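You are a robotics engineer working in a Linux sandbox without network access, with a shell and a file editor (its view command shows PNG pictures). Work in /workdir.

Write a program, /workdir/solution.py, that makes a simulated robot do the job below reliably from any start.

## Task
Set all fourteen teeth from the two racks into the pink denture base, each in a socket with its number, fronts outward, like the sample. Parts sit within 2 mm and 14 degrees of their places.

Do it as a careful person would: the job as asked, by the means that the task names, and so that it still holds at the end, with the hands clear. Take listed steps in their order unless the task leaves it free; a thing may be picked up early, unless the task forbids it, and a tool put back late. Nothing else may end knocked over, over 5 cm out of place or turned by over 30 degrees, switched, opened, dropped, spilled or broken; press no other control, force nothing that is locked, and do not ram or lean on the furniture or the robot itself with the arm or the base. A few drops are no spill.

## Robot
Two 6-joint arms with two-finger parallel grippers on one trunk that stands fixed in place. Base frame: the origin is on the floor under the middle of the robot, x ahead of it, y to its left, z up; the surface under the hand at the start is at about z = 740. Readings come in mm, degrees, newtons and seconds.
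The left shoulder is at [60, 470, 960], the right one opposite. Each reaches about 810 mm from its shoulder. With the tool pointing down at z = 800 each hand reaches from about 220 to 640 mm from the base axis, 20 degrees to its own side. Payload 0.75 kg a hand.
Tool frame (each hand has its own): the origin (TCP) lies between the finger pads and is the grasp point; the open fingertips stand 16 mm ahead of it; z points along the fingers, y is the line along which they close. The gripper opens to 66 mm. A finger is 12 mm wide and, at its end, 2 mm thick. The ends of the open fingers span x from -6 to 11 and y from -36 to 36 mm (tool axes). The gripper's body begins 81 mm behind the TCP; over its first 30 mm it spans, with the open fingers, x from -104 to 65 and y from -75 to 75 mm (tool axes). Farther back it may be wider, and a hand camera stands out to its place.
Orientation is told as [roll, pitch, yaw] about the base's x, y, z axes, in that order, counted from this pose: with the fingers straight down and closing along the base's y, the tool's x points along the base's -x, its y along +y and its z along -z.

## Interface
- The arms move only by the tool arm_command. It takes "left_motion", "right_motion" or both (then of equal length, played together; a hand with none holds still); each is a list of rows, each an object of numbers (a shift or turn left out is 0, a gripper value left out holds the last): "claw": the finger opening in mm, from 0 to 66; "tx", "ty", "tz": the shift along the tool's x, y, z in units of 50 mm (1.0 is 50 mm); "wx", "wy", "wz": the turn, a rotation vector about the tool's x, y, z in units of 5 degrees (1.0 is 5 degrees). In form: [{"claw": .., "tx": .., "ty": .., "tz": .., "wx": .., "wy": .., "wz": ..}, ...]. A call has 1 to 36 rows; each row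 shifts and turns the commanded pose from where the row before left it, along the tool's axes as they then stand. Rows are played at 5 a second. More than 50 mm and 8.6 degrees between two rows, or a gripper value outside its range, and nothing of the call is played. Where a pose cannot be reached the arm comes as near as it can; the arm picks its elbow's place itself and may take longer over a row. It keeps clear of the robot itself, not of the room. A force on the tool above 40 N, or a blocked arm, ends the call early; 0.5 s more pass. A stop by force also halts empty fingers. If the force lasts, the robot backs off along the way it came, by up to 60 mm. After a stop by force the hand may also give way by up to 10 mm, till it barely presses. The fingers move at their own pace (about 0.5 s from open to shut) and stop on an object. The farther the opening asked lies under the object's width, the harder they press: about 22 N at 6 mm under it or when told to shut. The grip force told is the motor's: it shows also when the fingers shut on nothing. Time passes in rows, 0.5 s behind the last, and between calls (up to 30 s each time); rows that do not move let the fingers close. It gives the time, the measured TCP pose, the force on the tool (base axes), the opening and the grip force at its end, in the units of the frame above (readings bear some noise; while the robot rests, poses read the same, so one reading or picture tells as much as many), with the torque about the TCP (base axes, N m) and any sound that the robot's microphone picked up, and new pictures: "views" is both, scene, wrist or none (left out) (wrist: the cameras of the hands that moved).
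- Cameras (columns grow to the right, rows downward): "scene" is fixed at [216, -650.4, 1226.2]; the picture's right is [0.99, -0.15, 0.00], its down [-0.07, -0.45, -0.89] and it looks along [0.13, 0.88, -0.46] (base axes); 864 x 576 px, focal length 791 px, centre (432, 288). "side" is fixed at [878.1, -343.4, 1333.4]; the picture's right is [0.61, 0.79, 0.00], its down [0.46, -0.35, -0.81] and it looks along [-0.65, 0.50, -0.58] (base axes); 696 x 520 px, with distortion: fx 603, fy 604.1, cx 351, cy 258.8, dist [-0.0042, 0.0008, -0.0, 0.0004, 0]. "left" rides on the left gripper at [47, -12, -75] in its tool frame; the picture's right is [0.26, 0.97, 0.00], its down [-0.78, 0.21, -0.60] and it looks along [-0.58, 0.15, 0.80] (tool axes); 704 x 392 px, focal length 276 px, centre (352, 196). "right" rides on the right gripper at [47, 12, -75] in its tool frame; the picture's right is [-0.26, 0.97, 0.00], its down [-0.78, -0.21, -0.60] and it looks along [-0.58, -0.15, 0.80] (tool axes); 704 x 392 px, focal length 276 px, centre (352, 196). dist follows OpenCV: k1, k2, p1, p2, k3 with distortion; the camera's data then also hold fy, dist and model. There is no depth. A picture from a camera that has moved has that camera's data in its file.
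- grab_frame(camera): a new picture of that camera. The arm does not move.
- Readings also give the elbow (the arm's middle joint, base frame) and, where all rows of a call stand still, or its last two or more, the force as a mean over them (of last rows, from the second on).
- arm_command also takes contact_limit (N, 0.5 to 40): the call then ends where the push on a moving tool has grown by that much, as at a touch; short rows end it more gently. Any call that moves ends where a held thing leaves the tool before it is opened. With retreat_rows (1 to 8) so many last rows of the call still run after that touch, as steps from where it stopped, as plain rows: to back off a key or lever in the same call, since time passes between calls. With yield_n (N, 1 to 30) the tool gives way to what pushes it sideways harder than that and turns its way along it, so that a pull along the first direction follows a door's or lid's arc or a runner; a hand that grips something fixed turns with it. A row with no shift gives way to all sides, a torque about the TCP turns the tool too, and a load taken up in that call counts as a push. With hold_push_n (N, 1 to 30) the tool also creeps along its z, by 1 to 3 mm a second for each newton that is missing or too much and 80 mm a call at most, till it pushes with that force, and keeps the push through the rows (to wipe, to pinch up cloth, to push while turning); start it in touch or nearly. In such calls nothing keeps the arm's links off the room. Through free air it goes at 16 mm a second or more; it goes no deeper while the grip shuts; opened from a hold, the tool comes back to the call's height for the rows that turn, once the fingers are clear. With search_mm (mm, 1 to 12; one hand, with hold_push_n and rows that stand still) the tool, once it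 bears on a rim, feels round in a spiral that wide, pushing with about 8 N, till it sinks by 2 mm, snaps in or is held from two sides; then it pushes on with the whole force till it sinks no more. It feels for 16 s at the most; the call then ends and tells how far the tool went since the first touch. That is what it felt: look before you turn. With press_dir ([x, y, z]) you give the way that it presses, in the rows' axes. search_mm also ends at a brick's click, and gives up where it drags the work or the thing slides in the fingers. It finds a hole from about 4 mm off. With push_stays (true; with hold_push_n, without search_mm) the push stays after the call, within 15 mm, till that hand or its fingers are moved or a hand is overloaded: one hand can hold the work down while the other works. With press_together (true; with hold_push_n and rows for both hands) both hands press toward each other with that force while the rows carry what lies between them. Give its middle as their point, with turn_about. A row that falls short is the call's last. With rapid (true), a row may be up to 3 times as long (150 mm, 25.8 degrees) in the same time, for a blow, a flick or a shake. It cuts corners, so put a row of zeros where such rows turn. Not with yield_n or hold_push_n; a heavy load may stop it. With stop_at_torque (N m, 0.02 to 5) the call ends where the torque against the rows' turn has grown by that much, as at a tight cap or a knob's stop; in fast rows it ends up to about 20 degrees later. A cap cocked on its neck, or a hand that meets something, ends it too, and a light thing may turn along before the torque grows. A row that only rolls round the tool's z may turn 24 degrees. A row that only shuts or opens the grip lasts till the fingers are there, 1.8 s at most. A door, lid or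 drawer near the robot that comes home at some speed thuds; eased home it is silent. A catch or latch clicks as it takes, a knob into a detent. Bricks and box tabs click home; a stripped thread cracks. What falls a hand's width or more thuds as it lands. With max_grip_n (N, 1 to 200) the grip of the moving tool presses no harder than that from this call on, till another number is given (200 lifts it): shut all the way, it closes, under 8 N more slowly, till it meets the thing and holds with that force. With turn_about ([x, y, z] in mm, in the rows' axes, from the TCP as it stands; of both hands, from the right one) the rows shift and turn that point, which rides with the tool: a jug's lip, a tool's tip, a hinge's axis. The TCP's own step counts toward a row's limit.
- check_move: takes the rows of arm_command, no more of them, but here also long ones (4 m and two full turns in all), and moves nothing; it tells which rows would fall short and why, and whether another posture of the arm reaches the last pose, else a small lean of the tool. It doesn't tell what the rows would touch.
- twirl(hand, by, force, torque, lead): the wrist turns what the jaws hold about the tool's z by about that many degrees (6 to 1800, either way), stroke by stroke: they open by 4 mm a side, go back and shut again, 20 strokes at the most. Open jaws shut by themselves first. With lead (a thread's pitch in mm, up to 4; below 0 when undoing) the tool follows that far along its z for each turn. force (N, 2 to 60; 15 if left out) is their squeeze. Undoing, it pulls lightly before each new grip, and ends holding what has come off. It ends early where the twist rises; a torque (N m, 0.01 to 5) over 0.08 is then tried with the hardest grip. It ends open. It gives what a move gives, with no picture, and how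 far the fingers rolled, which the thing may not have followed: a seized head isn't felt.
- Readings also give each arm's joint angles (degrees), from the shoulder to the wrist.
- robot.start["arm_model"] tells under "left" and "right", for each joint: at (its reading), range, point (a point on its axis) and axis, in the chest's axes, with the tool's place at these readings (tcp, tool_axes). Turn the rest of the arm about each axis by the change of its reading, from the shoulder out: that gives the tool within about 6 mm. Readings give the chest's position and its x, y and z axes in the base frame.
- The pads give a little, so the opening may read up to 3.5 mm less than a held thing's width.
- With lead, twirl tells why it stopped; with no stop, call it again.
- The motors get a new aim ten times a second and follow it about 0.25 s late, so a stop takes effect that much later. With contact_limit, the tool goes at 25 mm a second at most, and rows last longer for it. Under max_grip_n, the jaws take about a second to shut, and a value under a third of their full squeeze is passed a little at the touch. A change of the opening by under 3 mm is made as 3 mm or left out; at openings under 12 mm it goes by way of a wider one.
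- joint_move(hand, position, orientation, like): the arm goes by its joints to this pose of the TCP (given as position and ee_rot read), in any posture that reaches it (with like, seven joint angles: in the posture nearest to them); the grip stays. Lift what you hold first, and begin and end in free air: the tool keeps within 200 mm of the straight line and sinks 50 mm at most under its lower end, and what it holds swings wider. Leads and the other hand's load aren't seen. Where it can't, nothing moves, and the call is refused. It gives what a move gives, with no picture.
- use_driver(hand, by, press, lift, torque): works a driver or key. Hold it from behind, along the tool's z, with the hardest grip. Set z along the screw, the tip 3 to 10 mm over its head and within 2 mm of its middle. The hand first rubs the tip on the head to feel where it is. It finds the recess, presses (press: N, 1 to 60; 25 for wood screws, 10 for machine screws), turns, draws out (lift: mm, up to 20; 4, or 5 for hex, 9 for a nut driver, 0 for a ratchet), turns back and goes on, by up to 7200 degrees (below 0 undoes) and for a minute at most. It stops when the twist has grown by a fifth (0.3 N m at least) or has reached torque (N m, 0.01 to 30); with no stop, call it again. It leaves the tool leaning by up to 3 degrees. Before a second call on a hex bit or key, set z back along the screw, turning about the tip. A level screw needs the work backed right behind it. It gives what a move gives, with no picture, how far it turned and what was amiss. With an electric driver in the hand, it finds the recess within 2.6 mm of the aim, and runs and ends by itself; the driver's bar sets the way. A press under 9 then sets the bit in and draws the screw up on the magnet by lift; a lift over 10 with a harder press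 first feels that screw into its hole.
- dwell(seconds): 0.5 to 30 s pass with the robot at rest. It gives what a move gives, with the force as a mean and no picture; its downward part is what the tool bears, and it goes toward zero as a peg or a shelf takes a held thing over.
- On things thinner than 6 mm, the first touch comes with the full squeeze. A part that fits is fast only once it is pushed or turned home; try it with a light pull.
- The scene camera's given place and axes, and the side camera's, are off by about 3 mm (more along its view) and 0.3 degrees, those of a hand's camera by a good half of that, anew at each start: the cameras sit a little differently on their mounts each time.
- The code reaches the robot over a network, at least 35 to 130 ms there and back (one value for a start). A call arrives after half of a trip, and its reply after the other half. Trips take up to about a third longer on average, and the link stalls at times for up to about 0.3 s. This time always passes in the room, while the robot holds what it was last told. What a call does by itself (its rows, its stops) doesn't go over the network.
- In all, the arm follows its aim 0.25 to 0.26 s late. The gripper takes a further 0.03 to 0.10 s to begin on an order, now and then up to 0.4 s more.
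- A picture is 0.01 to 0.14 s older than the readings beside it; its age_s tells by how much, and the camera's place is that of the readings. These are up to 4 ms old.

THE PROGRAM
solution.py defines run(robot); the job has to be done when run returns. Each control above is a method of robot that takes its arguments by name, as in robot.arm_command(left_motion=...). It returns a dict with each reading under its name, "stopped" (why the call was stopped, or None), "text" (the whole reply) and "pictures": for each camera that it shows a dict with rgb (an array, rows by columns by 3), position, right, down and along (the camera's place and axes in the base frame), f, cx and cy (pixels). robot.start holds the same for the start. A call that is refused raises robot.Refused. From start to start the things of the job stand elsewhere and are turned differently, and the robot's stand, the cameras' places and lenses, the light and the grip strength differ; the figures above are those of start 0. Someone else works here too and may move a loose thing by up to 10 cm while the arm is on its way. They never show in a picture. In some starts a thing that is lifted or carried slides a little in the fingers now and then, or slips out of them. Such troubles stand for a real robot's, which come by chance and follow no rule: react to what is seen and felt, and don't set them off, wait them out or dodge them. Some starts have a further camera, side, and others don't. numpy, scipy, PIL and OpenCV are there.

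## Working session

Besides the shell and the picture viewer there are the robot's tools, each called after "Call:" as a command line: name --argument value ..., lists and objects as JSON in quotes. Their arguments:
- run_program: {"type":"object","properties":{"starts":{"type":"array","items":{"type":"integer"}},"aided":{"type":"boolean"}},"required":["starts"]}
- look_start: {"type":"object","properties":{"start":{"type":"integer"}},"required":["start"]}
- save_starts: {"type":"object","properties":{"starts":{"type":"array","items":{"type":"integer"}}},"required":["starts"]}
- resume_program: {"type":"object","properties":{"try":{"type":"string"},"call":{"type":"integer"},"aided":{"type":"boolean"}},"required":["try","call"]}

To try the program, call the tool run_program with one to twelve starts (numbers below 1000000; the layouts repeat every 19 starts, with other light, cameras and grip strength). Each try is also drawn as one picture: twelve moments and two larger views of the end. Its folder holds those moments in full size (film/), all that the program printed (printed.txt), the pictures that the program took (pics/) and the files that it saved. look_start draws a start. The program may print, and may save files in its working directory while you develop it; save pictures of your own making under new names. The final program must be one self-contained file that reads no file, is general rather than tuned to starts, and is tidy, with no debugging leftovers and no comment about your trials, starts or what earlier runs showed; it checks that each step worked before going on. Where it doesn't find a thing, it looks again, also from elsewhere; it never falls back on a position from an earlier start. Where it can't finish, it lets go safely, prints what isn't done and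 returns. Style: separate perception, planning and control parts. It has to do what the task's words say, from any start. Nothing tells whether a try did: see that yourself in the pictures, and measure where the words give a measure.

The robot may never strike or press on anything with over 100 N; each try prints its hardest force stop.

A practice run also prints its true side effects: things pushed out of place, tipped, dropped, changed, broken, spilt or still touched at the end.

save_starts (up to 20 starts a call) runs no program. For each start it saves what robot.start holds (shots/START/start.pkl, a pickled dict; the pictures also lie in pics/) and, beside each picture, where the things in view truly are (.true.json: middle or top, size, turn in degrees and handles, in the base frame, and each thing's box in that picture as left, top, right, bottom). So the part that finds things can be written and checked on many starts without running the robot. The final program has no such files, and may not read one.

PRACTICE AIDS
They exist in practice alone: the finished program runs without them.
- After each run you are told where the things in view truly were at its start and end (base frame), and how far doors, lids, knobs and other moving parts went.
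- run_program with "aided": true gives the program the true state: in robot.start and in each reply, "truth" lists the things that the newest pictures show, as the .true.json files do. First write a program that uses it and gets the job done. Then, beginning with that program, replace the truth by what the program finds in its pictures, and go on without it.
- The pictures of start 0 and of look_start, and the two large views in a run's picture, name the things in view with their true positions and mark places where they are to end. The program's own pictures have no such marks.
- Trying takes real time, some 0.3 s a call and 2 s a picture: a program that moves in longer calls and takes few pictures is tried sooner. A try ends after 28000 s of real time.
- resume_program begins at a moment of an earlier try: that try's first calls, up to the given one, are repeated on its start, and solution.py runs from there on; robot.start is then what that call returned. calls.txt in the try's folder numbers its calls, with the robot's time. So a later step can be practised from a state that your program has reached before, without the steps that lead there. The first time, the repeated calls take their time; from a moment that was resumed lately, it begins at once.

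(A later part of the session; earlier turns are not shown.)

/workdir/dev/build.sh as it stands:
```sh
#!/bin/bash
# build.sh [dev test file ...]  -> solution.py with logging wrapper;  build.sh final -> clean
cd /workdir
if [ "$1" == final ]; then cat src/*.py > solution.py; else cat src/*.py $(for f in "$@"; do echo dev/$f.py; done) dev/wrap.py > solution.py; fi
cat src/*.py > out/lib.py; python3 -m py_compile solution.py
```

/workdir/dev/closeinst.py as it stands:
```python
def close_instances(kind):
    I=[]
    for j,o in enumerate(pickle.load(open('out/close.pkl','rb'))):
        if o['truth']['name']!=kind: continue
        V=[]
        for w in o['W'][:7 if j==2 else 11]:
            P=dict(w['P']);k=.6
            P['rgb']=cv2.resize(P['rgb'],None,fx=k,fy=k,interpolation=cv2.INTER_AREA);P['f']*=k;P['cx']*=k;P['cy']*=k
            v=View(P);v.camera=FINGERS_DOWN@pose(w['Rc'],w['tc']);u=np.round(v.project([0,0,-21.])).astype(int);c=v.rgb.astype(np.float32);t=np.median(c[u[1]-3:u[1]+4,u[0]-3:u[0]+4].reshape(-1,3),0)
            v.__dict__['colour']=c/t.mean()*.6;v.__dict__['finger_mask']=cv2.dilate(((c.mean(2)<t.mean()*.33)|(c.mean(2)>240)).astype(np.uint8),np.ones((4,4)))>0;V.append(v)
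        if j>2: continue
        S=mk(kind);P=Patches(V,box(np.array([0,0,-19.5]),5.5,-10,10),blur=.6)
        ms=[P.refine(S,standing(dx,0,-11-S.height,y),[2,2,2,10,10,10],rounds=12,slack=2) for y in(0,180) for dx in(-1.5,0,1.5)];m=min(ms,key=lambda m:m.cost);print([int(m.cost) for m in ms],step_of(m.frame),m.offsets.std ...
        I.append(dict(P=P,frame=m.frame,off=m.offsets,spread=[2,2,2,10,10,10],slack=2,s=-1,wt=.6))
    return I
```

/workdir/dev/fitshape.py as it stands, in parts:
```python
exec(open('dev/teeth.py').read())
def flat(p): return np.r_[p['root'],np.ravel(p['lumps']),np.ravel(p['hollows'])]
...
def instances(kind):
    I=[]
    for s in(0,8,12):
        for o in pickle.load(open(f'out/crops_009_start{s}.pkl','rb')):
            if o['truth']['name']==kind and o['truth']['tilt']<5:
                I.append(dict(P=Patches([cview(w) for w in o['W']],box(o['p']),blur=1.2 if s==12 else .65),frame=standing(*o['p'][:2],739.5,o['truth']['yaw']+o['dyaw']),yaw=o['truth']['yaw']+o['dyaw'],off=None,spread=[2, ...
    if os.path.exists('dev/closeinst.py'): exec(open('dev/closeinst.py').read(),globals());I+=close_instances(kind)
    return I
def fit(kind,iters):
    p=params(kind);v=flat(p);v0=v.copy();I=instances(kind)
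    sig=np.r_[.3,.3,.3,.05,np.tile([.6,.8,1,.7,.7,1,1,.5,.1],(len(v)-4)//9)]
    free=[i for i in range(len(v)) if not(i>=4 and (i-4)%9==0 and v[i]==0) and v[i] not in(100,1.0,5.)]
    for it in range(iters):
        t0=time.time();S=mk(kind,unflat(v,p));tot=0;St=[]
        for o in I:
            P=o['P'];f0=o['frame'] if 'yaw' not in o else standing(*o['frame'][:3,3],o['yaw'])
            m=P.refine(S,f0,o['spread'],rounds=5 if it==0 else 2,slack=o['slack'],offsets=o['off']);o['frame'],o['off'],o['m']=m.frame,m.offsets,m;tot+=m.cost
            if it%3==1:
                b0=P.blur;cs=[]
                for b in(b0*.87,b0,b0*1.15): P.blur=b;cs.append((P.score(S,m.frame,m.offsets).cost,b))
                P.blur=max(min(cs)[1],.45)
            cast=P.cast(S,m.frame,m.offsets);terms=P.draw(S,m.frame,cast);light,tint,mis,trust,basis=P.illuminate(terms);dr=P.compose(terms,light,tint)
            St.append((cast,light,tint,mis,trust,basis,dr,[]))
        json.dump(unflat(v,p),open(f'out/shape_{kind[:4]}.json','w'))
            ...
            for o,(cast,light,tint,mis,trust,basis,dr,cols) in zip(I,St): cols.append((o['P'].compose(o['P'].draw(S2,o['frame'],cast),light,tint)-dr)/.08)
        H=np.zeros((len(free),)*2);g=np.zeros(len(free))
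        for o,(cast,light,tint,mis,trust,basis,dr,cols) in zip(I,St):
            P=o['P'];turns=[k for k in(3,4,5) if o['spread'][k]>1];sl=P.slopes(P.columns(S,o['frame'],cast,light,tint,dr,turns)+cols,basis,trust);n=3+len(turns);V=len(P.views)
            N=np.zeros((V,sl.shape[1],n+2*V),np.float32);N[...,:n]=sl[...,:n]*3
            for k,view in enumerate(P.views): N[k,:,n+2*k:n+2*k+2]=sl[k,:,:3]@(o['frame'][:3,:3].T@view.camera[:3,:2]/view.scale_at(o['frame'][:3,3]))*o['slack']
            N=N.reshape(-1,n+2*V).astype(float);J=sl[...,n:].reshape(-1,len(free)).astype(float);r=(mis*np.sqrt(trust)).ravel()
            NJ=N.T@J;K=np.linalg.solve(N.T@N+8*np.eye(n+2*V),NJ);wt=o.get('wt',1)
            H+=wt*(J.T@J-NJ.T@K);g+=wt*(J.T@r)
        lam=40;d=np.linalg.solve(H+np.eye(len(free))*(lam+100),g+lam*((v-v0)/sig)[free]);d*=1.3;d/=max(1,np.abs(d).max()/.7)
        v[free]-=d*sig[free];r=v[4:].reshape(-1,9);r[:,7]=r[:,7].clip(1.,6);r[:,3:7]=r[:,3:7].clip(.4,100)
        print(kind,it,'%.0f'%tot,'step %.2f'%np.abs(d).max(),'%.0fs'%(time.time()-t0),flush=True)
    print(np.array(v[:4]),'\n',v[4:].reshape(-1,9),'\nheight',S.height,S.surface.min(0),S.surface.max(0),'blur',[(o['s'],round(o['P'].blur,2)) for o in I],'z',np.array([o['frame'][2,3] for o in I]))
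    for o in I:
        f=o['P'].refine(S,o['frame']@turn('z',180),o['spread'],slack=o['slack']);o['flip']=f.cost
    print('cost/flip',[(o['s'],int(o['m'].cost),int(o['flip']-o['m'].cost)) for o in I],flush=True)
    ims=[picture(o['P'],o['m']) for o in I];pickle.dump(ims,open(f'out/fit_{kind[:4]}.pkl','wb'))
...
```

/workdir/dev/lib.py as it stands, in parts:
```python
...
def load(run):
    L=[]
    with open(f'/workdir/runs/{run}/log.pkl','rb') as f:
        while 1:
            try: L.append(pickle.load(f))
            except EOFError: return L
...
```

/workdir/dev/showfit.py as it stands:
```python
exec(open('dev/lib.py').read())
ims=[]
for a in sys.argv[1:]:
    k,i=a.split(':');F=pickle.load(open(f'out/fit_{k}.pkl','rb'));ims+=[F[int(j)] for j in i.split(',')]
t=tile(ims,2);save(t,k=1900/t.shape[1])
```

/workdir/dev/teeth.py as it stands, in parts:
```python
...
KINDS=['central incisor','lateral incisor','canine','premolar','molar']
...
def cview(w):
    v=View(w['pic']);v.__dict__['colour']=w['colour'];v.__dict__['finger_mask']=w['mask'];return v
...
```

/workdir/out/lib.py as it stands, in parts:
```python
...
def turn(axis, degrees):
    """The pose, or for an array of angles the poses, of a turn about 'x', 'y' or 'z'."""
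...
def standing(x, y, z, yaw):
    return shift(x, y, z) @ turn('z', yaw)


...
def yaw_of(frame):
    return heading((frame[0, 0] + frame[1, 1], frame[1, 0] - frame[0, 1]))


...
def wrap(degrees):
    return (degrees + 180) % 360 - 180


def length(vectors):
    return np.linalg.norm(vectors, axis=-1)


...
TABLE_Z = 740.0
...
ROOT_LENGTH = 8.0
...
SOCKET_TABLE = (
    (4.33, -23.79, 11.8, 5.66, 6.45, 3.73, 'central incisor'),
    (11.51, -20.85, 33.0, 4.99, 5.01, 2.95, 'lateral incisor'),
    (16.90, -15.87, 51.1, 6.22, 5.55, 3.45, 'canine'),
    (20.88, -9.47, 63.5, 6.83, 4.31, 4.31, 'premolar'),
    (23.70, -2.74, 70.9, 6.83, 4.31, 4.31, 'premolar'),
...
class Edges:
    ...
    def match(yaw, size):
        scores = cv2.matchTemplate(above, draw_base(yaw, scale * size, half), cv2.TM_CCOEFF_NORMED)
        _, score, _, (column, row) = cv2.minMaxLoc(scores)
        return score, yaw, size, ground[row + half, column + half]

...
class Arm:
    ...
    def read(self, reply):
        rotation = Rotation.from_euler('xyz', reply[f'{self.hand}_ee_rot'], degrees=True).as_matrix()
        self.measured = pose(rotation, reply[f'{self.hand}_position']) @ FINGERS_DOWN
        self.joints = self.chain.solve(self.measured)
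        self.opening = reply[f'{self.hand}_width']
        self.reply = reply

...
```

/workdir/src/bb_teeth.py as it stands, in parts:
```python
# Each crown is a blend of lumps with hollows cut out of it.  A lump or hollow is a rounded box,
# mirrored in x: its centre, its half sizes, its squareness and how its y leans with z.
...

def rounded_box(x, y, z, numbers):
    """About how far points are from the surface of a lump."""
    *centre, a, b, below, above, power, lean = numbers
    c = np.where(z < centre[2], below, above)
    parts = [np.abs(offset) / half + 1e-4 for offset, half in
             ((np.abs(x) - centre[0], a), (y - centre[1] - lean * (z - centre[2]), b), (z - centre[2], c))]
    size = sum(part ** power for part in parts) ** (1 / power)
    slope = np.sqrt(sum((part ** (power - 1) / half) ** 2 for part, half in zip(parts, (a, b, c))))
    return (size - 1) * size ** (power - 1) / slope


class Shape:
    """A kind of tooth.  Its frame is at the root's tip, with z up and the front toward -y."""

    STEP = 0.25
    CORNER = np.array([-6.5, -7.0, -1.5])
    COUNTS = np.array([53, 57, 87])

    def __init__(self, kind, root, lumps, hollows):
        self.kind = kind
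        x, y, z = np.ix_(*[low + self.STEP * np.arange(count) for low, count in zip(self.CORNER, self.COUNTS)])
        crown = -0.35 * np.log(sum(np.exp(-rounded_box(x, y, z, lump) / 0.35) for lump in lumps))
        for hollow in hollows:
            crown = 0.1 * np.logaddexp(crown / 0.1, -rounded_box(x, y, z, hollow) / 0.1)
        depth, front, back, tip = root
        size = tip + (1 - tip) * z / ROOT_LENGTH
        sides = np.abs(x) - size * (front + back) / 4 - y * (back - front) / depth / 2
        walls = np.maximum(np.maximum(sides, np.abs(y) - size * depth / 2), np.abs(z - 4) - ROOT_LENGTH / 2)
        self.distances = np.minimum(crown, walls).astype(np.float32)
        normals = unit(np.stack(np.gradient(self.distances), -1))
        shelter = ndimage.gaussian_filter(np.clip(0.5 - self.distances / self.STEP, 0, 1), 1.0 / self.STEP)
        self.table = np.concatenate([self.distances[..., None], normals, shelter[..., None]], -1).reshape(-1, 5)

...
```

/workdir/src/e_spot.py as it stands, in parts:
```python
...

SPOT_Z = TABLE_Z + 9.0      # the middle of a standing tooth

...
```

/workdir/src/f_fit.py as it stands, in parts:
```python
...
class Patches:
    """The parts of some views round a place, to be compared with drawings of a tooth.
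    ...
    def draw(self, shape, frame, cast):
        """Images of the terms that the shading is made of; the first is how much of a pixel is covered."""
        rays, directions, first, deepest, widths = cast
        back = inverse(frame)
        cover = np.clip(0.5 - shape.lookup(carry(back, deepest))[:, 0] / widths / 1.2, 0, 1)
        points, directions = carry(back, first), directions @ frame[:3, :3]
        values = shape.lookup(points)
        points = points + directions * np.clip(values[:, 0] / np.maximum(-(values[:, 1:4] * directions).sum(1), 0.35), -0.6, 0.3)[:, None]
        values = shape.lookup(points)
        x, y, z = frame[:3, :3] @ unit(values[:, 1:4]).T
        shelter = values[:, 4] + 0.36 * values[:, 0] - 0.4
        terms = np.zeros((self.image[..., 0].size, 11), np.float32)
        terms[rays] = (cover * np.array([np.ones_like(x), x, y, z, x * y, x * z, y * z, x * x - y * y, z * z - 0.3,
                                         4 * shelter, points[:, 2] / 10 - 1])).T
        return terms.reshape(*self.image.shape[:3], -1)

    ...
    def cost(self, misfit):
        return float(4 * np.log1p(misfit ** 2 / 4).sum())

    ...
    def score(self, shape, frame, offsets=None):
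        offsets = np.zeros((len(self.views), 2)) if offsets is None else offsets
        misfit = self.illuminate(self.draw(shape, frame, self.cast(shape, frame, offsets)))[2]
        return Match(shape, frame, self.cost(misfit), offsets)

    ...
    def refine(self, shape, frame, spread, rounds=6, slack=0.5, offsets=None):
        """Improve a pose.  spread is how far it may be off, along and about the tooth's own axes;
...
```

View /workdir/out/a.png

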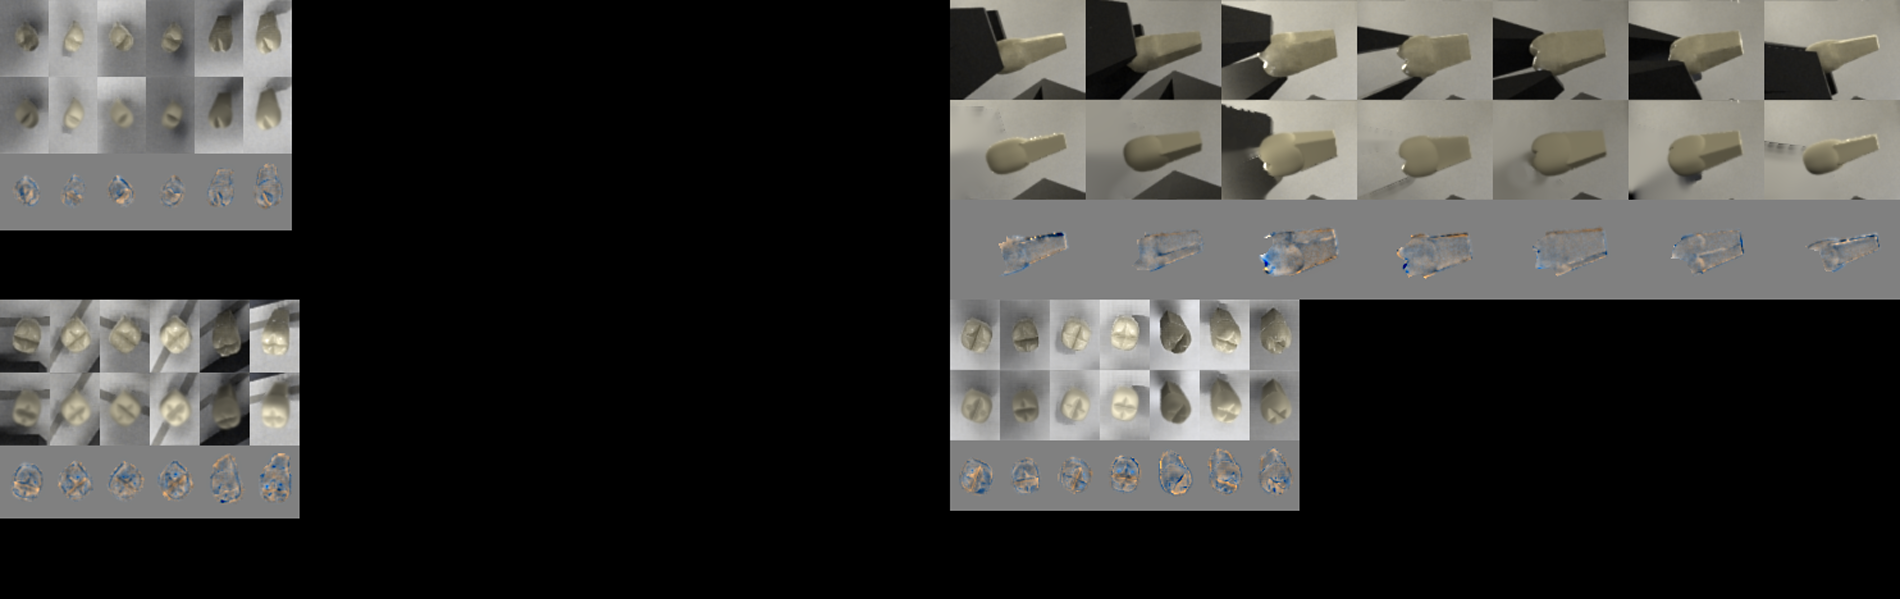

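```bash
cd /workdir; mv dev/closeinst.py dev/closeinst_off.py; python3 - <<'E'
s=open('src/bb_teeth.py').read()
a=s.index("def rounded_box");b=s.index("class Shape")
s=s[:a]+'''def rounded_box(x, y, z, numbers):
    """About how far the points of a grid are from the surface of a lump."""
    middle_y, middle_z, wide, deep, below, above, level, upright, lean = numbers
    y, z = y - middle_y - lean * (z - middle_z), z - middle_z
    size = (np.abs(x / wide) ** level + np.abs(y / deep) ** level) ** (upright / level)
    size = (size + np.abs(z / np.where(z < 0, below, above)) ** upright) ** (1 / upright)
    return (size - 1) / (length(np.stack(np.gradient(size, Shape.STEP), -1)) + 1e-3)


'''+s[b:]
open('src/bb_teeth.py','w').write(s)
import json
for k in('cent','late','cani'):
    p=json.load(open(f'out/shape_{k}.json'))
    for n in('lumps','hollows'): p[n]=[r[1:8]+r[7:] for r in p[n]]
    json.dump(p,open(f'out/shape_{k}.json','w'))
json.dump(dict(root=[6.75,4.1,4.1,.64],lumps=[[0,10.2,2.9,4.15,3.4,5.9,2.5,2.1,0]],hollows=[[0,18.4,100,3.8,5,5,1.0,1.0,0]]),open('out/shape_prem.json','w'))
json.dump(dict(root=[7.9,6.95,6.95,.68],lumps=[[0,10.3,4.5,4.99,3.4,5.4,2.9,2.4,0]],hollows=[[0,18.3,100,4.3,5,5,1.0,1.0,0],[0,19,4.9,100,5,5,1.0,1.0,0]]),open('out/shape_mola.json','w'))
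s=open('dev/fitshape.py').read()
s=s.replace("[.6,.8,1,.7,.7,1,1,.5,.1]","[.8,1,.7,.7,1,1,.5,.5,.1]")
s=s.replace("if not(i>=4 and (i-4)%9==0 and v[i]==0) and v[i] not in(100,1.0,5.)]","if v[i] not in(100,1.0,5.)];sym='molar' in kind;asym=[k for k,i in enumerate(free) if v[i]==0]").replace("r[:,7]=r[:,7].clip(1.,6);r[:,3:7]=r[:,3:7].clip(.4,100)","r[:,6:8]=r[:,6:8].clip(1.,8);r[:,2:6]=r[:,2:6].clip(.4,100)")
s=s.replace("g+=wt*(J.T@r)","g+=wt*(J.T@r);o['g']=(J.T@r/np.diag(J.T@J-NJ.T@K)*sig[free])[asym]")
s=s.replace("        lam=40;","        if sym: H[asym,asym]+=1e9\n        lam=40;").replace("        print(kind,it,","        if sym: v[1:3]=v[1:3].mean();v[np.array(free)[asym]]=0\n        print(kind,it,")
s=s.replace("    for o in I:\n        f=o['P']","    if sym: G=np.array([o['g'] for o in I]);print('asym',G.mean(0),'t',G.mean(0)/G.std(0)*np.sqrt(len(G)-1))\n    for o in I:\n        f=o['P']").replace("o['frame']@turn('z',180)","o['frame']@turn('z',90 if sym else 180)")
open('dev/fitshape.py','w').write(s)
E
dev/build.sh t1; export OMP_NUM_THREADS=1 OPENBLAS_NUM_THREADS=1; (python3 dev/fitshape.py 14 cent late can > out/f1.txt 2>&1 &) ; python3 dev/fitshape.py 14 prem mol > out/f2.txt 2>&1; sleep 10; cat out/f1.txt out/f2.txt | grep -v ' 1*[0-24-9] [0-9]* step';python3 dev/showfit.py prem:5,7 mola:4,6
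```

```text
central incisor 3 8606 step 0.09 2s
central incisor 13 8535 step 0.09 2s
[5.08 5.93 3.74 0.62] 
 [[-0.05 11.69 3.13 2.79 5.82 3.54 3.00 3.29 0.07]
 [-0.96 13.35 3.44 1.06 3.95 3.28 3.26 2.82 -0.09]
 [3.08 15.43 4.85 3.09 6.34 4.26 2.88 2.68 -0.13]] 
height 16.65614528954029 [-3.54 -2.98 0.00] [3.54 2.50 16.66] blur [(0, 0.75), (8, 0.75), (8, 0.57), (12, 1.04)] z [739.61 738.37 740.11 739.08]
cost/flip [(0, 2121, 1726), (8, 1598, 2650), (8, 2638, 4623), (12, 2175, 3751)]
lateral incisor 3 9525 step 0.12 2s
lateral incisor 13 9222 step 0.08 3s
[4.80 4.27 2.45 0.54] 
 [[0.08 11.30 2.38 3.01 4.90 3.71 3.00 3.38 0.12]
 [-1.15 13.20 2.59 1.07 3.31 2.87 3.32 2.90 0.01]
 [4.28 13.91 4.61 4.08 5.46 4.55 2.80 2.37 -0.13]] 
height 16.061516173183918 [-2.71 -3.11 0.00] [2.71 2.76 16.06] blur [(0, 0.57), (0, 0.65), (8, 0.57), (8, 0.57), (12, 1.04), (12, 0.69)] z [738.79 738.64 738.46 739.59 739.88 738.72]
cost/flip [(0, 1401, 3949), (0, 1981, 3605), (8, 1051, 3266), (8, 1466, 2903), (12, 1619, 1852), (12, 1701, 2639)]
canine 3 15709 step 0.11 2s
premolar 3 40864 step 0.24 2s
<string>:240: RuntimeWarning: overflow encountered in exp
premolar 13 39663 step 0.11 2s
[6.68 3.58 3.58 0.61] 
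 [[0.00 11.13 2.96 4.11 4.33 4.52 2.58 2.71 0.00]
 [0.00 18.47 100.00 3.09 5.00 5.00 1.00 1.00 0.00]] 
height 15.488885912112892 [-2.96 -4.11 0.00] [2.96 4.11 15.49] blur [(0, 0.75), (0, 0.86), (0, 0.86), (0, 0.86), (8, 0.65), (8, 0.86), (8, 0.75), (8, 0.57), (12, 1.04), (12, 0.79), (12, 0.91), (12, 0.91)] z [738.13 738.06 738.10 738.73 738.22 738.32 738.47 738.63 739.10 738.74 739.66 738.23]
asym [-0.02 -0.00 0.05 -0.01] t [-1.33 -0.09 3.13 -2.61]
cost/flip [(0, 2610, 7184), (0, 3061, 5856), (0, 3614, 7177), (0, 3031, 8344), (8, 3458, 10178), (8, 2218, 6042), (8, 2657, 8575), (8, 2758, 9641), (12, 2709, 5053), (12, 4868, 7757), (12, 3941, 7572), (12, 4732, 7176)]
molar 3 67314 step 0.48 3s
molar 13 66147 step 0.30 4s
[7.55 6.74 6.74 0.67] 
 [[0.00 11.52 4.47 4.89 4.44 4.40 2.99 3.32 0.00]
 [0.00 18.95 100.00 5.10 5.00 5.00 1.00 1.00 0.00]
 [0.00 19.71 6.81 100.00 5.00 5.00 1.00 1.00 0.00]] 
height 15.514401777647436 [-4.47 -4.89 0.00] [4.47 4.89 15.51] blur [(0, 0.75), (0, 0.75), (0, 0.86), (0, 0.99), (8, 0.86), (8, 0.75), (8, 0.57), (8, 0.65), (12, 1.2), (12, 1.2), (12, 0.91), (12, 0.91)] z [737.60 737.66 737.55 738.26 738.72 738.11 739.09 738.82 739.21 739.75 738.45 738.77]
asym [0.02 0.00 0.00 -0.00 -0.13 0.02] t [1.17 1.24 0.34 -0.33 -0.71 0.51]
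cost/flip [(0, 5165, 2351), (0, 6200, 2762), (0, 5216, 2662), (0, 5176, 2749), (8, 4493, 3232), (8, 4072, 2676), (8, 5808, 3296), (8, 5624, 3356), (12, 5236, 1634), (12, 7176, 3172), (12, 5642, 2916), (12, 6335, 3794)]
```

View /workdir/out/a.png

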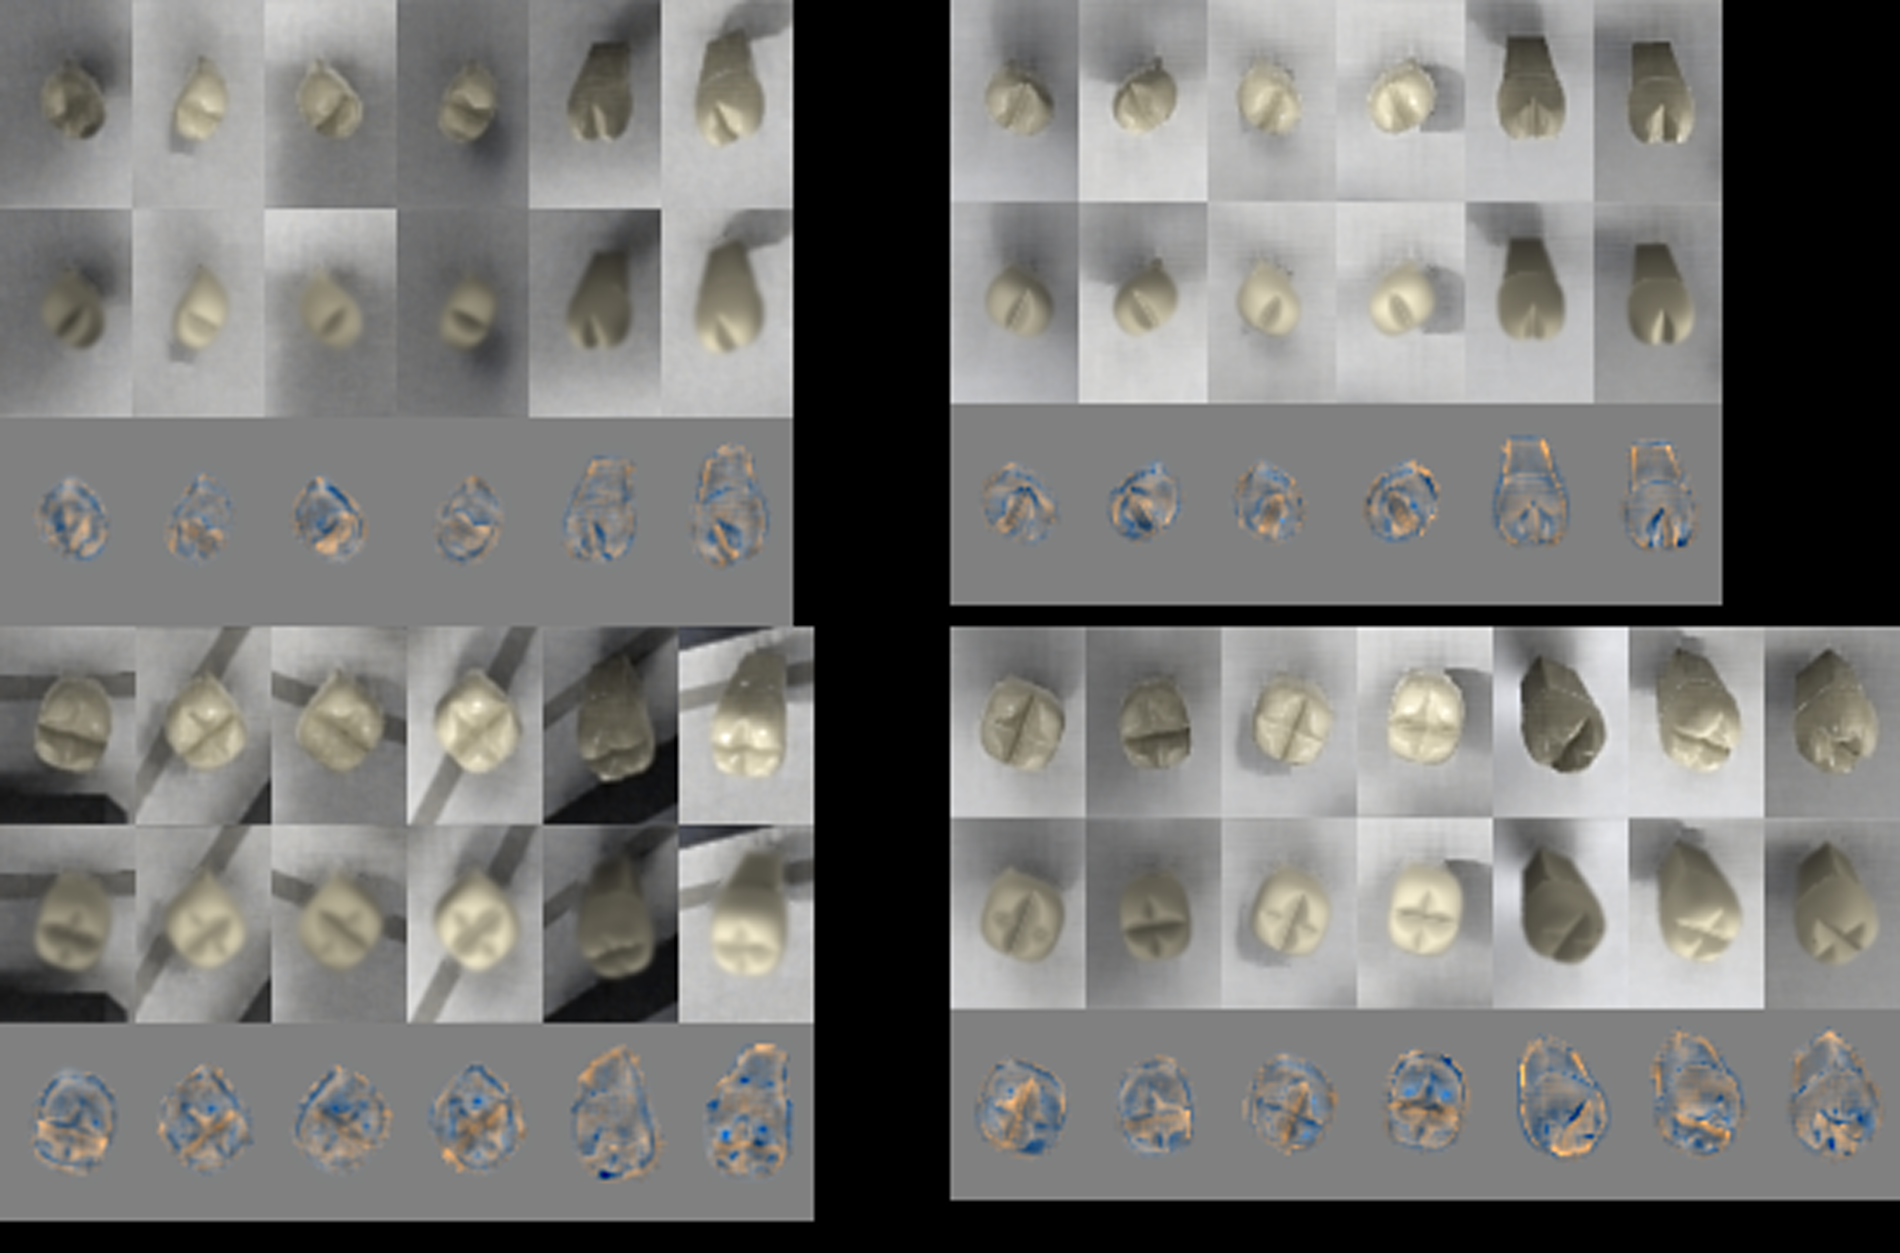

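```bash
cd /workdir; python3 - <<'E'
s=open('src/bb_teeth.py').read()
a=s.index("        depth, front, back, tip = root");b=s.index("        self.distances =")
s=s[:a]+'''        depth, front, back = next(row[3:6] for row in SOCKET_TABLE if row[6] == kind)
        slant = (back - front) / depth / 2
        sides = np.maximum((np.abs(x) - (front + back) / 4 - slant * y) / np.hypot(1, slant) + root[2], np.abs(y) - depth / 2)
        walls = np.maximum(sides + root[0] + (root[1] - root[0]) * (1 - z / ROOT_LENGTH), np.maximum(-z, z - ROOT_LENGTH - root[3]))
'''+s[b:]
s=s.replace("crown = -0.35 * np.log(sum(np.exp(-rounded_box(x, y, z, lump) / 0.35) for lump in lumps))","crown = -0.35 * np.logaddexp.reduce([-rounded_box(x, y, z, lump) / 0.35 for lump in lumps])")
open('src/bb_teeth.py','w').write(s)
import json
for k in('cent','late','cani','prem','mola'):
    p=json.load(open(f'out/shape_{k}.json'));p['root']=[.15,.95,0.001,0.001]
    if k=='prem': p.update(lumps=[[0,10.2,2.9,4.15,3.4,5.9,2.5,2.1,0]],hollows=[[0,18.3,100,3.8,5,5,1.0,1.0,0]])
    if k=='mola': p.update(lumps=[[0,10.3,4.5,4.99,3.4,5.4,2.9,2.4,0]],hollows=[[0,18.2,100,4.3,5,5,1.0,1.0,0],[0,18.9,4.9,100,5,5,1.0,1.0,0]])
    json.dump(p,open(f'out/shape_{k}.json','w'))
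s=open('dev/fitshape.py').read()
s=s.replace("np.r_[.3,.3,.3,.05,","np.r_[.2,.2,.1,.2,").replace("v[1:3]=v[1:3].mean();","")
open('dev/fitshape.py','w').write(s)
s=open('src/f_fit.py').read()
s=s.replace("shelter = values[:, 4] + 0.36 * values[:, 0] - 0.4","shelter = np.maximum(values[:, 4] + 0.36 * values[:, 0] - 0.4, 0) * (points[:, 2] > 10)")
open('src/f_fit.py','w').write(s)
E
dev/build.sh t1; export OMP_NUM_THREADS=1 OPENBLAS_NUM_THREADS=1; (python3 dev/fitshape.py 14 cent late can > out/f1.txt 2>&1 &) ; python3 dev/fitshape.py 14 prem mol > out/f2.txt 2>&1; sleep 25; cat out/f1.txt out/f2.txt | grep -v ' 1*[0-24-9] [0-9]* step';python3 dev/showfit.py prem:5,7 mola:4,6
```

```text
central incisor 3 8795 step 0.10 2s
central incisor 13 8759 step 0.10 2s
[0.26 1.11 -0.06 0.11] 
 [[-0.05 11.86 3.13 2.85 5.87 3.35 2.95 3.30 0.08]
 [-1.07 13.37 3.44 1.11 4.15 3.29 3.30 2.76 -0.07]
 [3.37 15.34 5.10 3.38 6.59 4.26 2.99 2.56 -0.13]] 
height 16.72595678269863 [-3.55 -3.03 0.00] [3.55 2.56 16.73] blur [(0, 0.75), (8, 0.65), (8, 0.57), (12, 0.91)] z [739.41 738.35 739.97 739.18]
cost/flip [(0, 2186, 1651), (8, 1652, 2651), (8, 2593, 4687), (12, 2326, 3699)]
lateral incisor 3 9941 step 0.15 3s
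lateral incisor 13 9658 step 0.15 3s
[0.20 1.09 0.04 0.05] 
 [[0.15 11.75 2.39 3.04 5.21 3.32 2.92 3.54 0.13]
 [-1.21 13.41 2.56 0.99 3.62 2.74 3.52 2.91 0.02]
 [4.56 14.14 4.85 4.42 5.73 4.59 2.94 2.31 -0.14]] 
height 16.28165304660797 [-2.70 -3.12 0.00] [2.70 2.76 16.28] blur [(0, 0.57), (0, 0.65), (8, 0.57), (8, 0.57), (12, 1.04), (12, 0.69)] z [738.65 738.50 738.32 739.48 739.91 738.61]
cost/flip [(0, 1506, 3855), (0, 2037, 3605), (8, 1058, 3274), (8, 1515, 2878), (12, 1765, 1698), (12, 1775, 2613)]
canine 3 15646 step 0.16 2s
canine 13 15206 step 0.09 3s
[0.24 1.10 -0.03 0.12] 
 [[-0.34 10.41 3.04 3.34 4.22 5.67 2.30 2.21 -0.12]
 [-0.88 11.78 3.07 2.36 4.52 5.82 2.35 2.34 -0.08]
 [2.97 16.60 4.11 2.16 5.58 3.59 2.74 2.50 -0.11]] 
height 17.655801102519035 [-3.27 -3.83 0.00] [3.27 3.08 17.66] blur [(0, 0.57), (0, 0.49), (8, 0.49), (8, 0.45), (12, 0.6), (12, 0.69)] z [738.11 738.03 739.02 739.47 739.70 738.69]
cost/flip [(0, 3269, 4518), (0, 2464, 3558), (8, 1882, 2551), (8, 2133, 4801), (12, 3045, 3330), (12, 2410, 2552)]
premolar 3 39875 step 0.15 3s
premolar 13 39119 step 0.09 3s
[0.21 1.16 0.06 0.10] 
 [[0.00 11.22 2.96 4.10 4.40 4.50 2.64 2.68 0.00]
 [0.00 18.84 100.00 3.71 5.00 5.00 1.00 1.00 0.00]] 
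height 15.555420719087124 [-2.96 -4.10 0.00] [2.96 4.10 15.56] blur [(0, 0.75), (0, 0.86), (0, 0.86), (0, 0.86), (8, 0.57), (8, 0.75), (8, 0.65), (8, 0.49), (12, 1.04), (12, 0.69), (12, 0.91), (12, 0.91)] z [738.08 737.77 738.15 738.49 738.23 738.16 738.38 738.62 739.10 738.83 739.85 738.39]
asym [-0.01 0.00 0.03 -0.01] t [-0.70 0.21 1.69 -2.49]
cost/flip [(0, 2565, 7203), (0, 3058, 6011), (0, 3453, 7276), (0, 2978, 8457), (8, 3460, 10333), (8, 2236, 6161), (8, 2628, 8839), (8, 2670, 9829), (12, 2642, 4982), (12, 4802, 7664), (12, 3926, 7620), (12, 4695, 7217)]
molar 3 66446 step 0.42 4s
molar 13 65157 step 0.11 4s
[0.26 1.29 0.03 -0.01] 
 [[0.00 11.32 4.50 4.89 4.57 4.44 2.97 3.14 0.00]
 [0.00 18.83 100.00 5.47 5.00 5.00 1.00 1.00 0.00]
 [0.00 19.53 6.55 100.00 5.00 5.00 1.00 1.00 0.00]] 
height 15.515925392508507 [-4.49 -4.89 0.00] [4.49 4.89 15.52] blur [(0, 0.75), (0, 0.75), (0, 0.86), (0, 0.99), (8, 0.75), (8, 0.75), (8, 0.57), (8, 0.65), (12, 1.2), (12, 1.2), (12, 0.91), (12, 0.91)] z [737.79 737.85 737.71 738.41 738.73 738.41 739.25 738.78 739.33 740.04 738.72 738.70]
asym [0.01 0.00 0.00 -0.00 -0.14 0.02] t [0.78 0.94 0.12 -0.93 -0.58 0.43]
cost/flip [(0, 5007, 2609), (0, 5999, 3110), (0, 5112, 2995), (0, 5156, 3040), (8, 4457, 3455), (8, 3992, 2975), (8, 5670, 3693), (8, 5570, 3568), (12, 5107, 1848), (12, 7077, 3471), (12, 5725, 3044), (12, 6278, 4023)]
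```

```bash
cd /workdir; cp src/bb_teeth.py dev/bb_teeth_fit.py; python3 - <<'E'
import json
s=open('src/bb_teeth.py').read()
T=''
for k in['central incisor','lateral incisor','canine','premolar','molar']:
    p=json.load(open(f'out/shape_{k[:4]}.json'));f=lambda R:',\n         '.join('('+', '.join('%g'%round(x,2) for x in r)+')' for r in R)
    T+=f"    '{k}': (\n        [{f(p['lumps'])}],\n        [{f(p['hollows'])}]),\n"
a=s.index("# Each crown");b=s.index("def rounded_box")
s='''# Each crown is a blend of lumps with hollows cut out of it.  Both are rounded boxes: the middle's
# y and z, half width, half depth, height below and above the middle, squareness of the level and
# of the upright section, and how y leans with z.
CROWNS = {
'''+T+'''}
ROOT_PLAY = (1.12, 0.22)        # how far the root lies inside its socket's rim, at its tip and top


'''+s[b:]
s=s.replace("def __init__(self, kind, root, lumps, hollows):","def __init__(self, kind, lumps, hollows):").replace(" + root[2], np.abs",", np.abs")
s=s.replace("        walls = np.maximum(sides + root[0] + (root[1] - root[0]) * (1 - z / ROOT_LENGTH), np.maximum(-z, z - ROOT_LENGTH - root[3]))","        walls = np.maximum(sides + np.interp(z, (0, ROOT_LENGTH), ROOT_PLAY), np.maximum(-z, z - ROOT_LENGTH))")
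s=s.replace("        self.kind = kind\n","        self.kind = kind\n        self.period = 180 if 'molar' in kind else 360       # the turn after which it looks the same\n")
s=s.rstrip('\n')+"\n\n\nSHAPES = {kind: Shape(kind, *crown) for kind, crown in CROWNS.items()}\n\n\n"
open('src/bb_teeth.py','w').write(s)
s=open('src/e_spot.py').read().replace("TABLE_Z + 9.0 ","TABLE_Z + 10.2");open('src/e_spot.py','w').write(s)
E
cat >> src/f_fit.py <<'E'


def standing_hull(place):
    """Points that enclose any tooth standing at a place."""
    return np.array([[place[0] + 5.5 * np.cos(a), place[1] + 5.5 * np.sin(a), TABLE_Z + z]
                     for a in np.arange(8) * np.pi / 4 for z in (-1, 18)])


def recognise_standing(patches, place, kinds):
    """The likely ways in which a tooth of one of some kinds stands near a place, the best first."""
    rough = patches.refine(SHAPES['premolar'], standing(*place[:2], TABLE_Z, 0), (2, 2, 0.7, 0, 0, 60))
    matches = []
    for kind in kinds:
        shape = SHAPES[kind]
        ring = [patches.score(shape, standing(*rough.frame[:2, 3], TABLE_Z, yaw), rough.offsets)
                for yaw in range(0, shape.period, 30)]
        dips = [match for index, match in enumerate(ring)
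                if match.cost <= min(ring[index - 1].cost, ring[(index + 1) % len(ring)].cost)]
        matches += sorted(dips, key=lambda match: match.cost)[:2]
    for rounds, margin in ((2, 2.0), (6, 1.5)):
        least = min(match.cost for match in matches)
        matches = [patches.refine(match.shape, match.frame, (2, 2, 0.7, 0, 0, 30), rounds, offsets=match.offsets)
                   if match.cost < margin * least else match for match in matches]
    return sorted(matches, key=lambda match: match.cost)
E
sed -i 's/^def mk.*/def mk(kind,p=None):\n    return SHAPES[kind]/; /p=p or params/d' dev/teeth.py
cat > dev/d5.py <<'E'
exec(open('dev/teeth.py').read())
for sub in eval(sys.argv[1]):
    R=[];t0=time.time()
    for s in(0,8,12):
        for o in pickle.load(open(f'out/crops_009_start{s}.pkl','rb')):
            if o['truth']['tilt']>5: continue
            P=Patches([cview(o['W'][i]) for i in sub],standing_hull(o['p']),blur=.75);M=recognise_standing(P,o['p'],KINDS);m=M[0]
            e=wrap((yaw_of(m.frame)-o['truth']['yaw']-o['dyaw'])*360/m.shape.period)*m.shape.period/360
            alt=[x for x in M if x.shape is not m.shape or abs(wrap((yaw_of(x.frame)-yaw_of(m.frame))*360/m.shape.period))>40][0]
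            null=P.cost((P.background-P.image)*P.weights)
            R.append((m.shape.kind==o['truth']['name'] and abs(e)<20,e,alt.cost/m.cost,m.cost/null,KINDS.index(o['truth']['name']),s))
    R=np.array(R);ok=R[:,0]>0;print(sub,'wrong',R[~ok].tolist(),'t %.1f'%((time.time()-t0)/len(R)))
    for k in range(5): r=R[ok&(R[:,4]==k)];print('   ',KINDS[k],'yaw rms %.1f max %.1f'%(np.sqrt((r[:,1]**2).mean()),np.abs(r[:,1]).max()),'margin',np.sort(r[:,2])[:3],'cost/null max %.2f'%r[:,3].max(),flush=True)
E
dev/build.sh t1; export OMP_NUM_THREADS=1 OPENBLAS_NUM_THREADS=1; python3 dev/d5.py "[(0,),(0,1),(0,2),(0,1,2)]" > out/f1.txt 2>&1 & python3 dev/d5.py "[(4,),(4,5),(0,4),(0,4,5)]" > out/f2.txt 2>&1; wait; cat out/f1.txt out/f2.txt
```

```text
(0,) wrong [[0.0, -2.2142823952353012, 1.2064704455663267, 0.168667482086252, 2.0, 0.0], [0.0, -162.70043077341097, 1.0586791129860553, 0.20033561113771134, 3.0, 0.0], [0.0, 20.746303824937257, 1.4093415049094946, 0.13590680947484243, 2.0, 0.0], [0.0, -87.39977516914794, 1.0110826857040405, 0.19971861087012785, 3.0, 12.0], [0.0, 23.319033081766065, 1.0044871214599824, 0.263436134629997, 4.0, 12.0], [0.0, -87.08011657561545, 1.6236192819341173, 0.16522591386884886, 4.0, 12.0], [0.0, -3.0322043520699538, 1.2089929611867682, 0.23432657468571075, 0.0, 12.0], [0.0, 7.2083492889287575, 1.0074974907125722, 0.14501018988859699, 2.0, 12.0]] t 0.3
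    central incisor yaw rms 2.1 max 2.4 margin [1.30 1.97 2.07] cost/null max 0.14
    lateral incisor yaw rms 5.0 max 10.0 margin [1.33 1.72 2.72] cost/null max 0.08
    canine yaw rms 1.2 max 1.6 margin [1.66 1.86 3.50] cost/null max 0.11
    premolar yaw rms 4.1 max 8.8 margin [1.13 1.16 1.23] cost/null max 0.19
    molar yaw rms 2.1 max 4.8 margin [1.02 1.30 1.45] cost/null max 0.20
(0, 1) wrong [[0.0, -11.727997234809777, 1.039281131324234, 0.17671424601296015, 2.0, 0.0], [0.0, -110.70146868651548, 1.1916124206969745, 0.17748940358157123, 2.0, 0.0], [0.0, -2.1262457361005147, 1.2117967257118345, 0.2753043222047266, 0.0, 12.0]] t 0.5
    central incisor yaw rms 1.6 max 2.1 margin [1.74 2.08 2.43] cost/null max 0.14
    lateral incisor yaw rms 2.4 max 3.9 margin [1.71 2.06 2.51] cost/null max 0.13
    canine yaw rms 3.8 max 5.4 margin [1.57 1.58 2.32] cost/null max 0.13
    premolar yaw rms 1.9 max 3.7 margin [1.02 1.29 1.32] cost/null max 0.31
    molar yaw rms 1.3 max 2.4 margin [1.00 1.26 1.38] cost/null max 0.30
(0, 2) wrong [[0.0, -137.065638327909, 1.041516554312424, 0.2965452364156467, 4.0, 12.0]] t 0.5
    central incisor yaw rms 3.7 max 5.2 margin [1.14 1.49 1.50] cost/null max 0.15
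    lateral incisor yaw rms 6.1 max 14.5 margin [2.18 2.31 2.91] cost/null max 0.11
    canine yaw rms 2.6 max 3.7 margin [1.46 1.75 1.97] cost/null max 0.11
    premolar yaw rms 4.0 max 10.7 margin [1.04 1.33 1.39] cost/null max 0.25
    molar yaw rms 1.0 max 2.4 margin [1.09 1.24 1.27] cost/null max 0.28
(0, 1, 2) wrong [[0.0, -76.44594568456756, 1.0630650372809078, 0.30203762446388327, 4.0, 12.0]] t 0.8
    central incisor yaw rms 1.8 max 3.0 margin [1.12 1.77 1.98] cost/null max 0.19
    lateral incisor yaw rms 3.0 max 6.7 margin [2.09 2.45 3.08] cost/null max 0.15
    canine yaw rms 1.9 max 3.3 margin [1.54 1.68 1.71] cost/null max 0.12
    premolar yaw rms 1.9 max 4.1 margin [1.06 1.55 1.57] cost/null max 0.25
    molar yaw rms 0.6 max 1.2 margin [1.34 1.35 1.41] cost/null max 0.23
(4,) wrong [[0.0, 109.08425779916615, 1.205406308607183, 0.15364694002737944, 2.0, 0.0], [0.0, 122.67318257663004, 1.2905078024000438, 0.11348829193000547, 1.0, 0.0], [0.0, -166.97693087958993, 1.1848837430458792, 1.9702043710380195, 2.0, 12.0], [0.0, 38.513539067634866, 1.0098978123283178, 0.5161088581848742, 3.0, 12.0], [0.0, -73.43324214211825, 1.0552630236275011, 0.3900003858719842, 4.0, 12.0]] t 0.4
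    central incisor yaw rms 3.3 max 4.2 margin [1.02 1.66 2.03] cost/null max 0.22
    lateral incisor yaw rms 4.9 max 9.3 margin [2.00 2.31 2.79] cost/null max 0.09
    canine yaw rms 3.8 max 5.5 margin [1.44 1.45 1.69] cost/null max 0.11
    premolar yaw rms 3.9 max 10.0 margin [1.57 1.73 1.82] cost/null max 0.20
    molar yaw rms 2.6 max 4.2 margin [1.21 1.29 1.34] cost/null max 0.16
(4, 5) wrong [[0.0, -20.29400615985584, 3.374675671826389, 0.09442145473570451, 3.0, 0.0]] t 0.7
    central incisor yaw rms 2.1 max 2.7 margin [1.30 1.36 2.16] cost/null max 0.14
    lateral incisor yaw rms 1.8 max 2.7 margin [2.05 2.17 2.57] cost/null max 0.11
    canine yaw rms 1.6 max 3.0 margin [1.50 1.55 1.92] cost/null max 0.13
    premolar yaw rms 3.8 max 6.3 margin [1.45 1.64 2.00] cost/null max 0.14
    molar yaw rms 1.9 max 3.7 margin [1.12 1.34 1.40] cost/null max 0.28
(0, 4) wrong [[0.0, 45.70880966289843, 1.1398303998717498, 0.1734659299171864, 2.0, 0.0], [0.0, 11.337638087147837, 1.0730164965811302, 0.21871144399051282, 0.0, 12.0], [0.0, -161.532031795654, 1.03028457617893, 0.2645783438324692, 2.0, 12.0]] t 0.7
    central incisor yaw rms 2.0 max 2.4 margin [1.73 1.86 2.01] cost/null max 0.09
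    lateral incisor yaw rms 1.1 max 1.9 margin [2.29 2.60 3.57] cost/null max 0.08
    canine yaw rms 1.8 max 3.4 margin [1.44 1.44 2.01] cost/null max 0.12
    premolar yaw rms 3.5 max 9.6 margin [1.47 1.57 1.80] cost/null max 0.23
    molar yaw rms 2.0 max 4.1 margin [1.16 1.16 1.20] cost/null max 0.25
(0, 4, 5) wrong [[0.0, -26.87928635119007, 1.025189340226115, 0.1770092594959485, 0.0, 0.0]] t 1.0
    central incisor yaw rms 1.7 max 2.7 margin [1.21 1.83 2.07] cost/null max 0.15
    lateral incisor yaw rms 1.2 max 2.0 margin [2.73 2.73 2.79] cost/null max 0.10
    canine yaw rms 1.8 max 2.7 margin [1.46 1.87 1.89] cost/null max 0.13
    premolar yaw rms 3.4 max 7.9 margin [1.49 1.86 1.93] cost/null max 0.15
    molar yaw rms 1.3 max 3.2 margin [1.09 1.27 1.33] cost/null max 0.29
```

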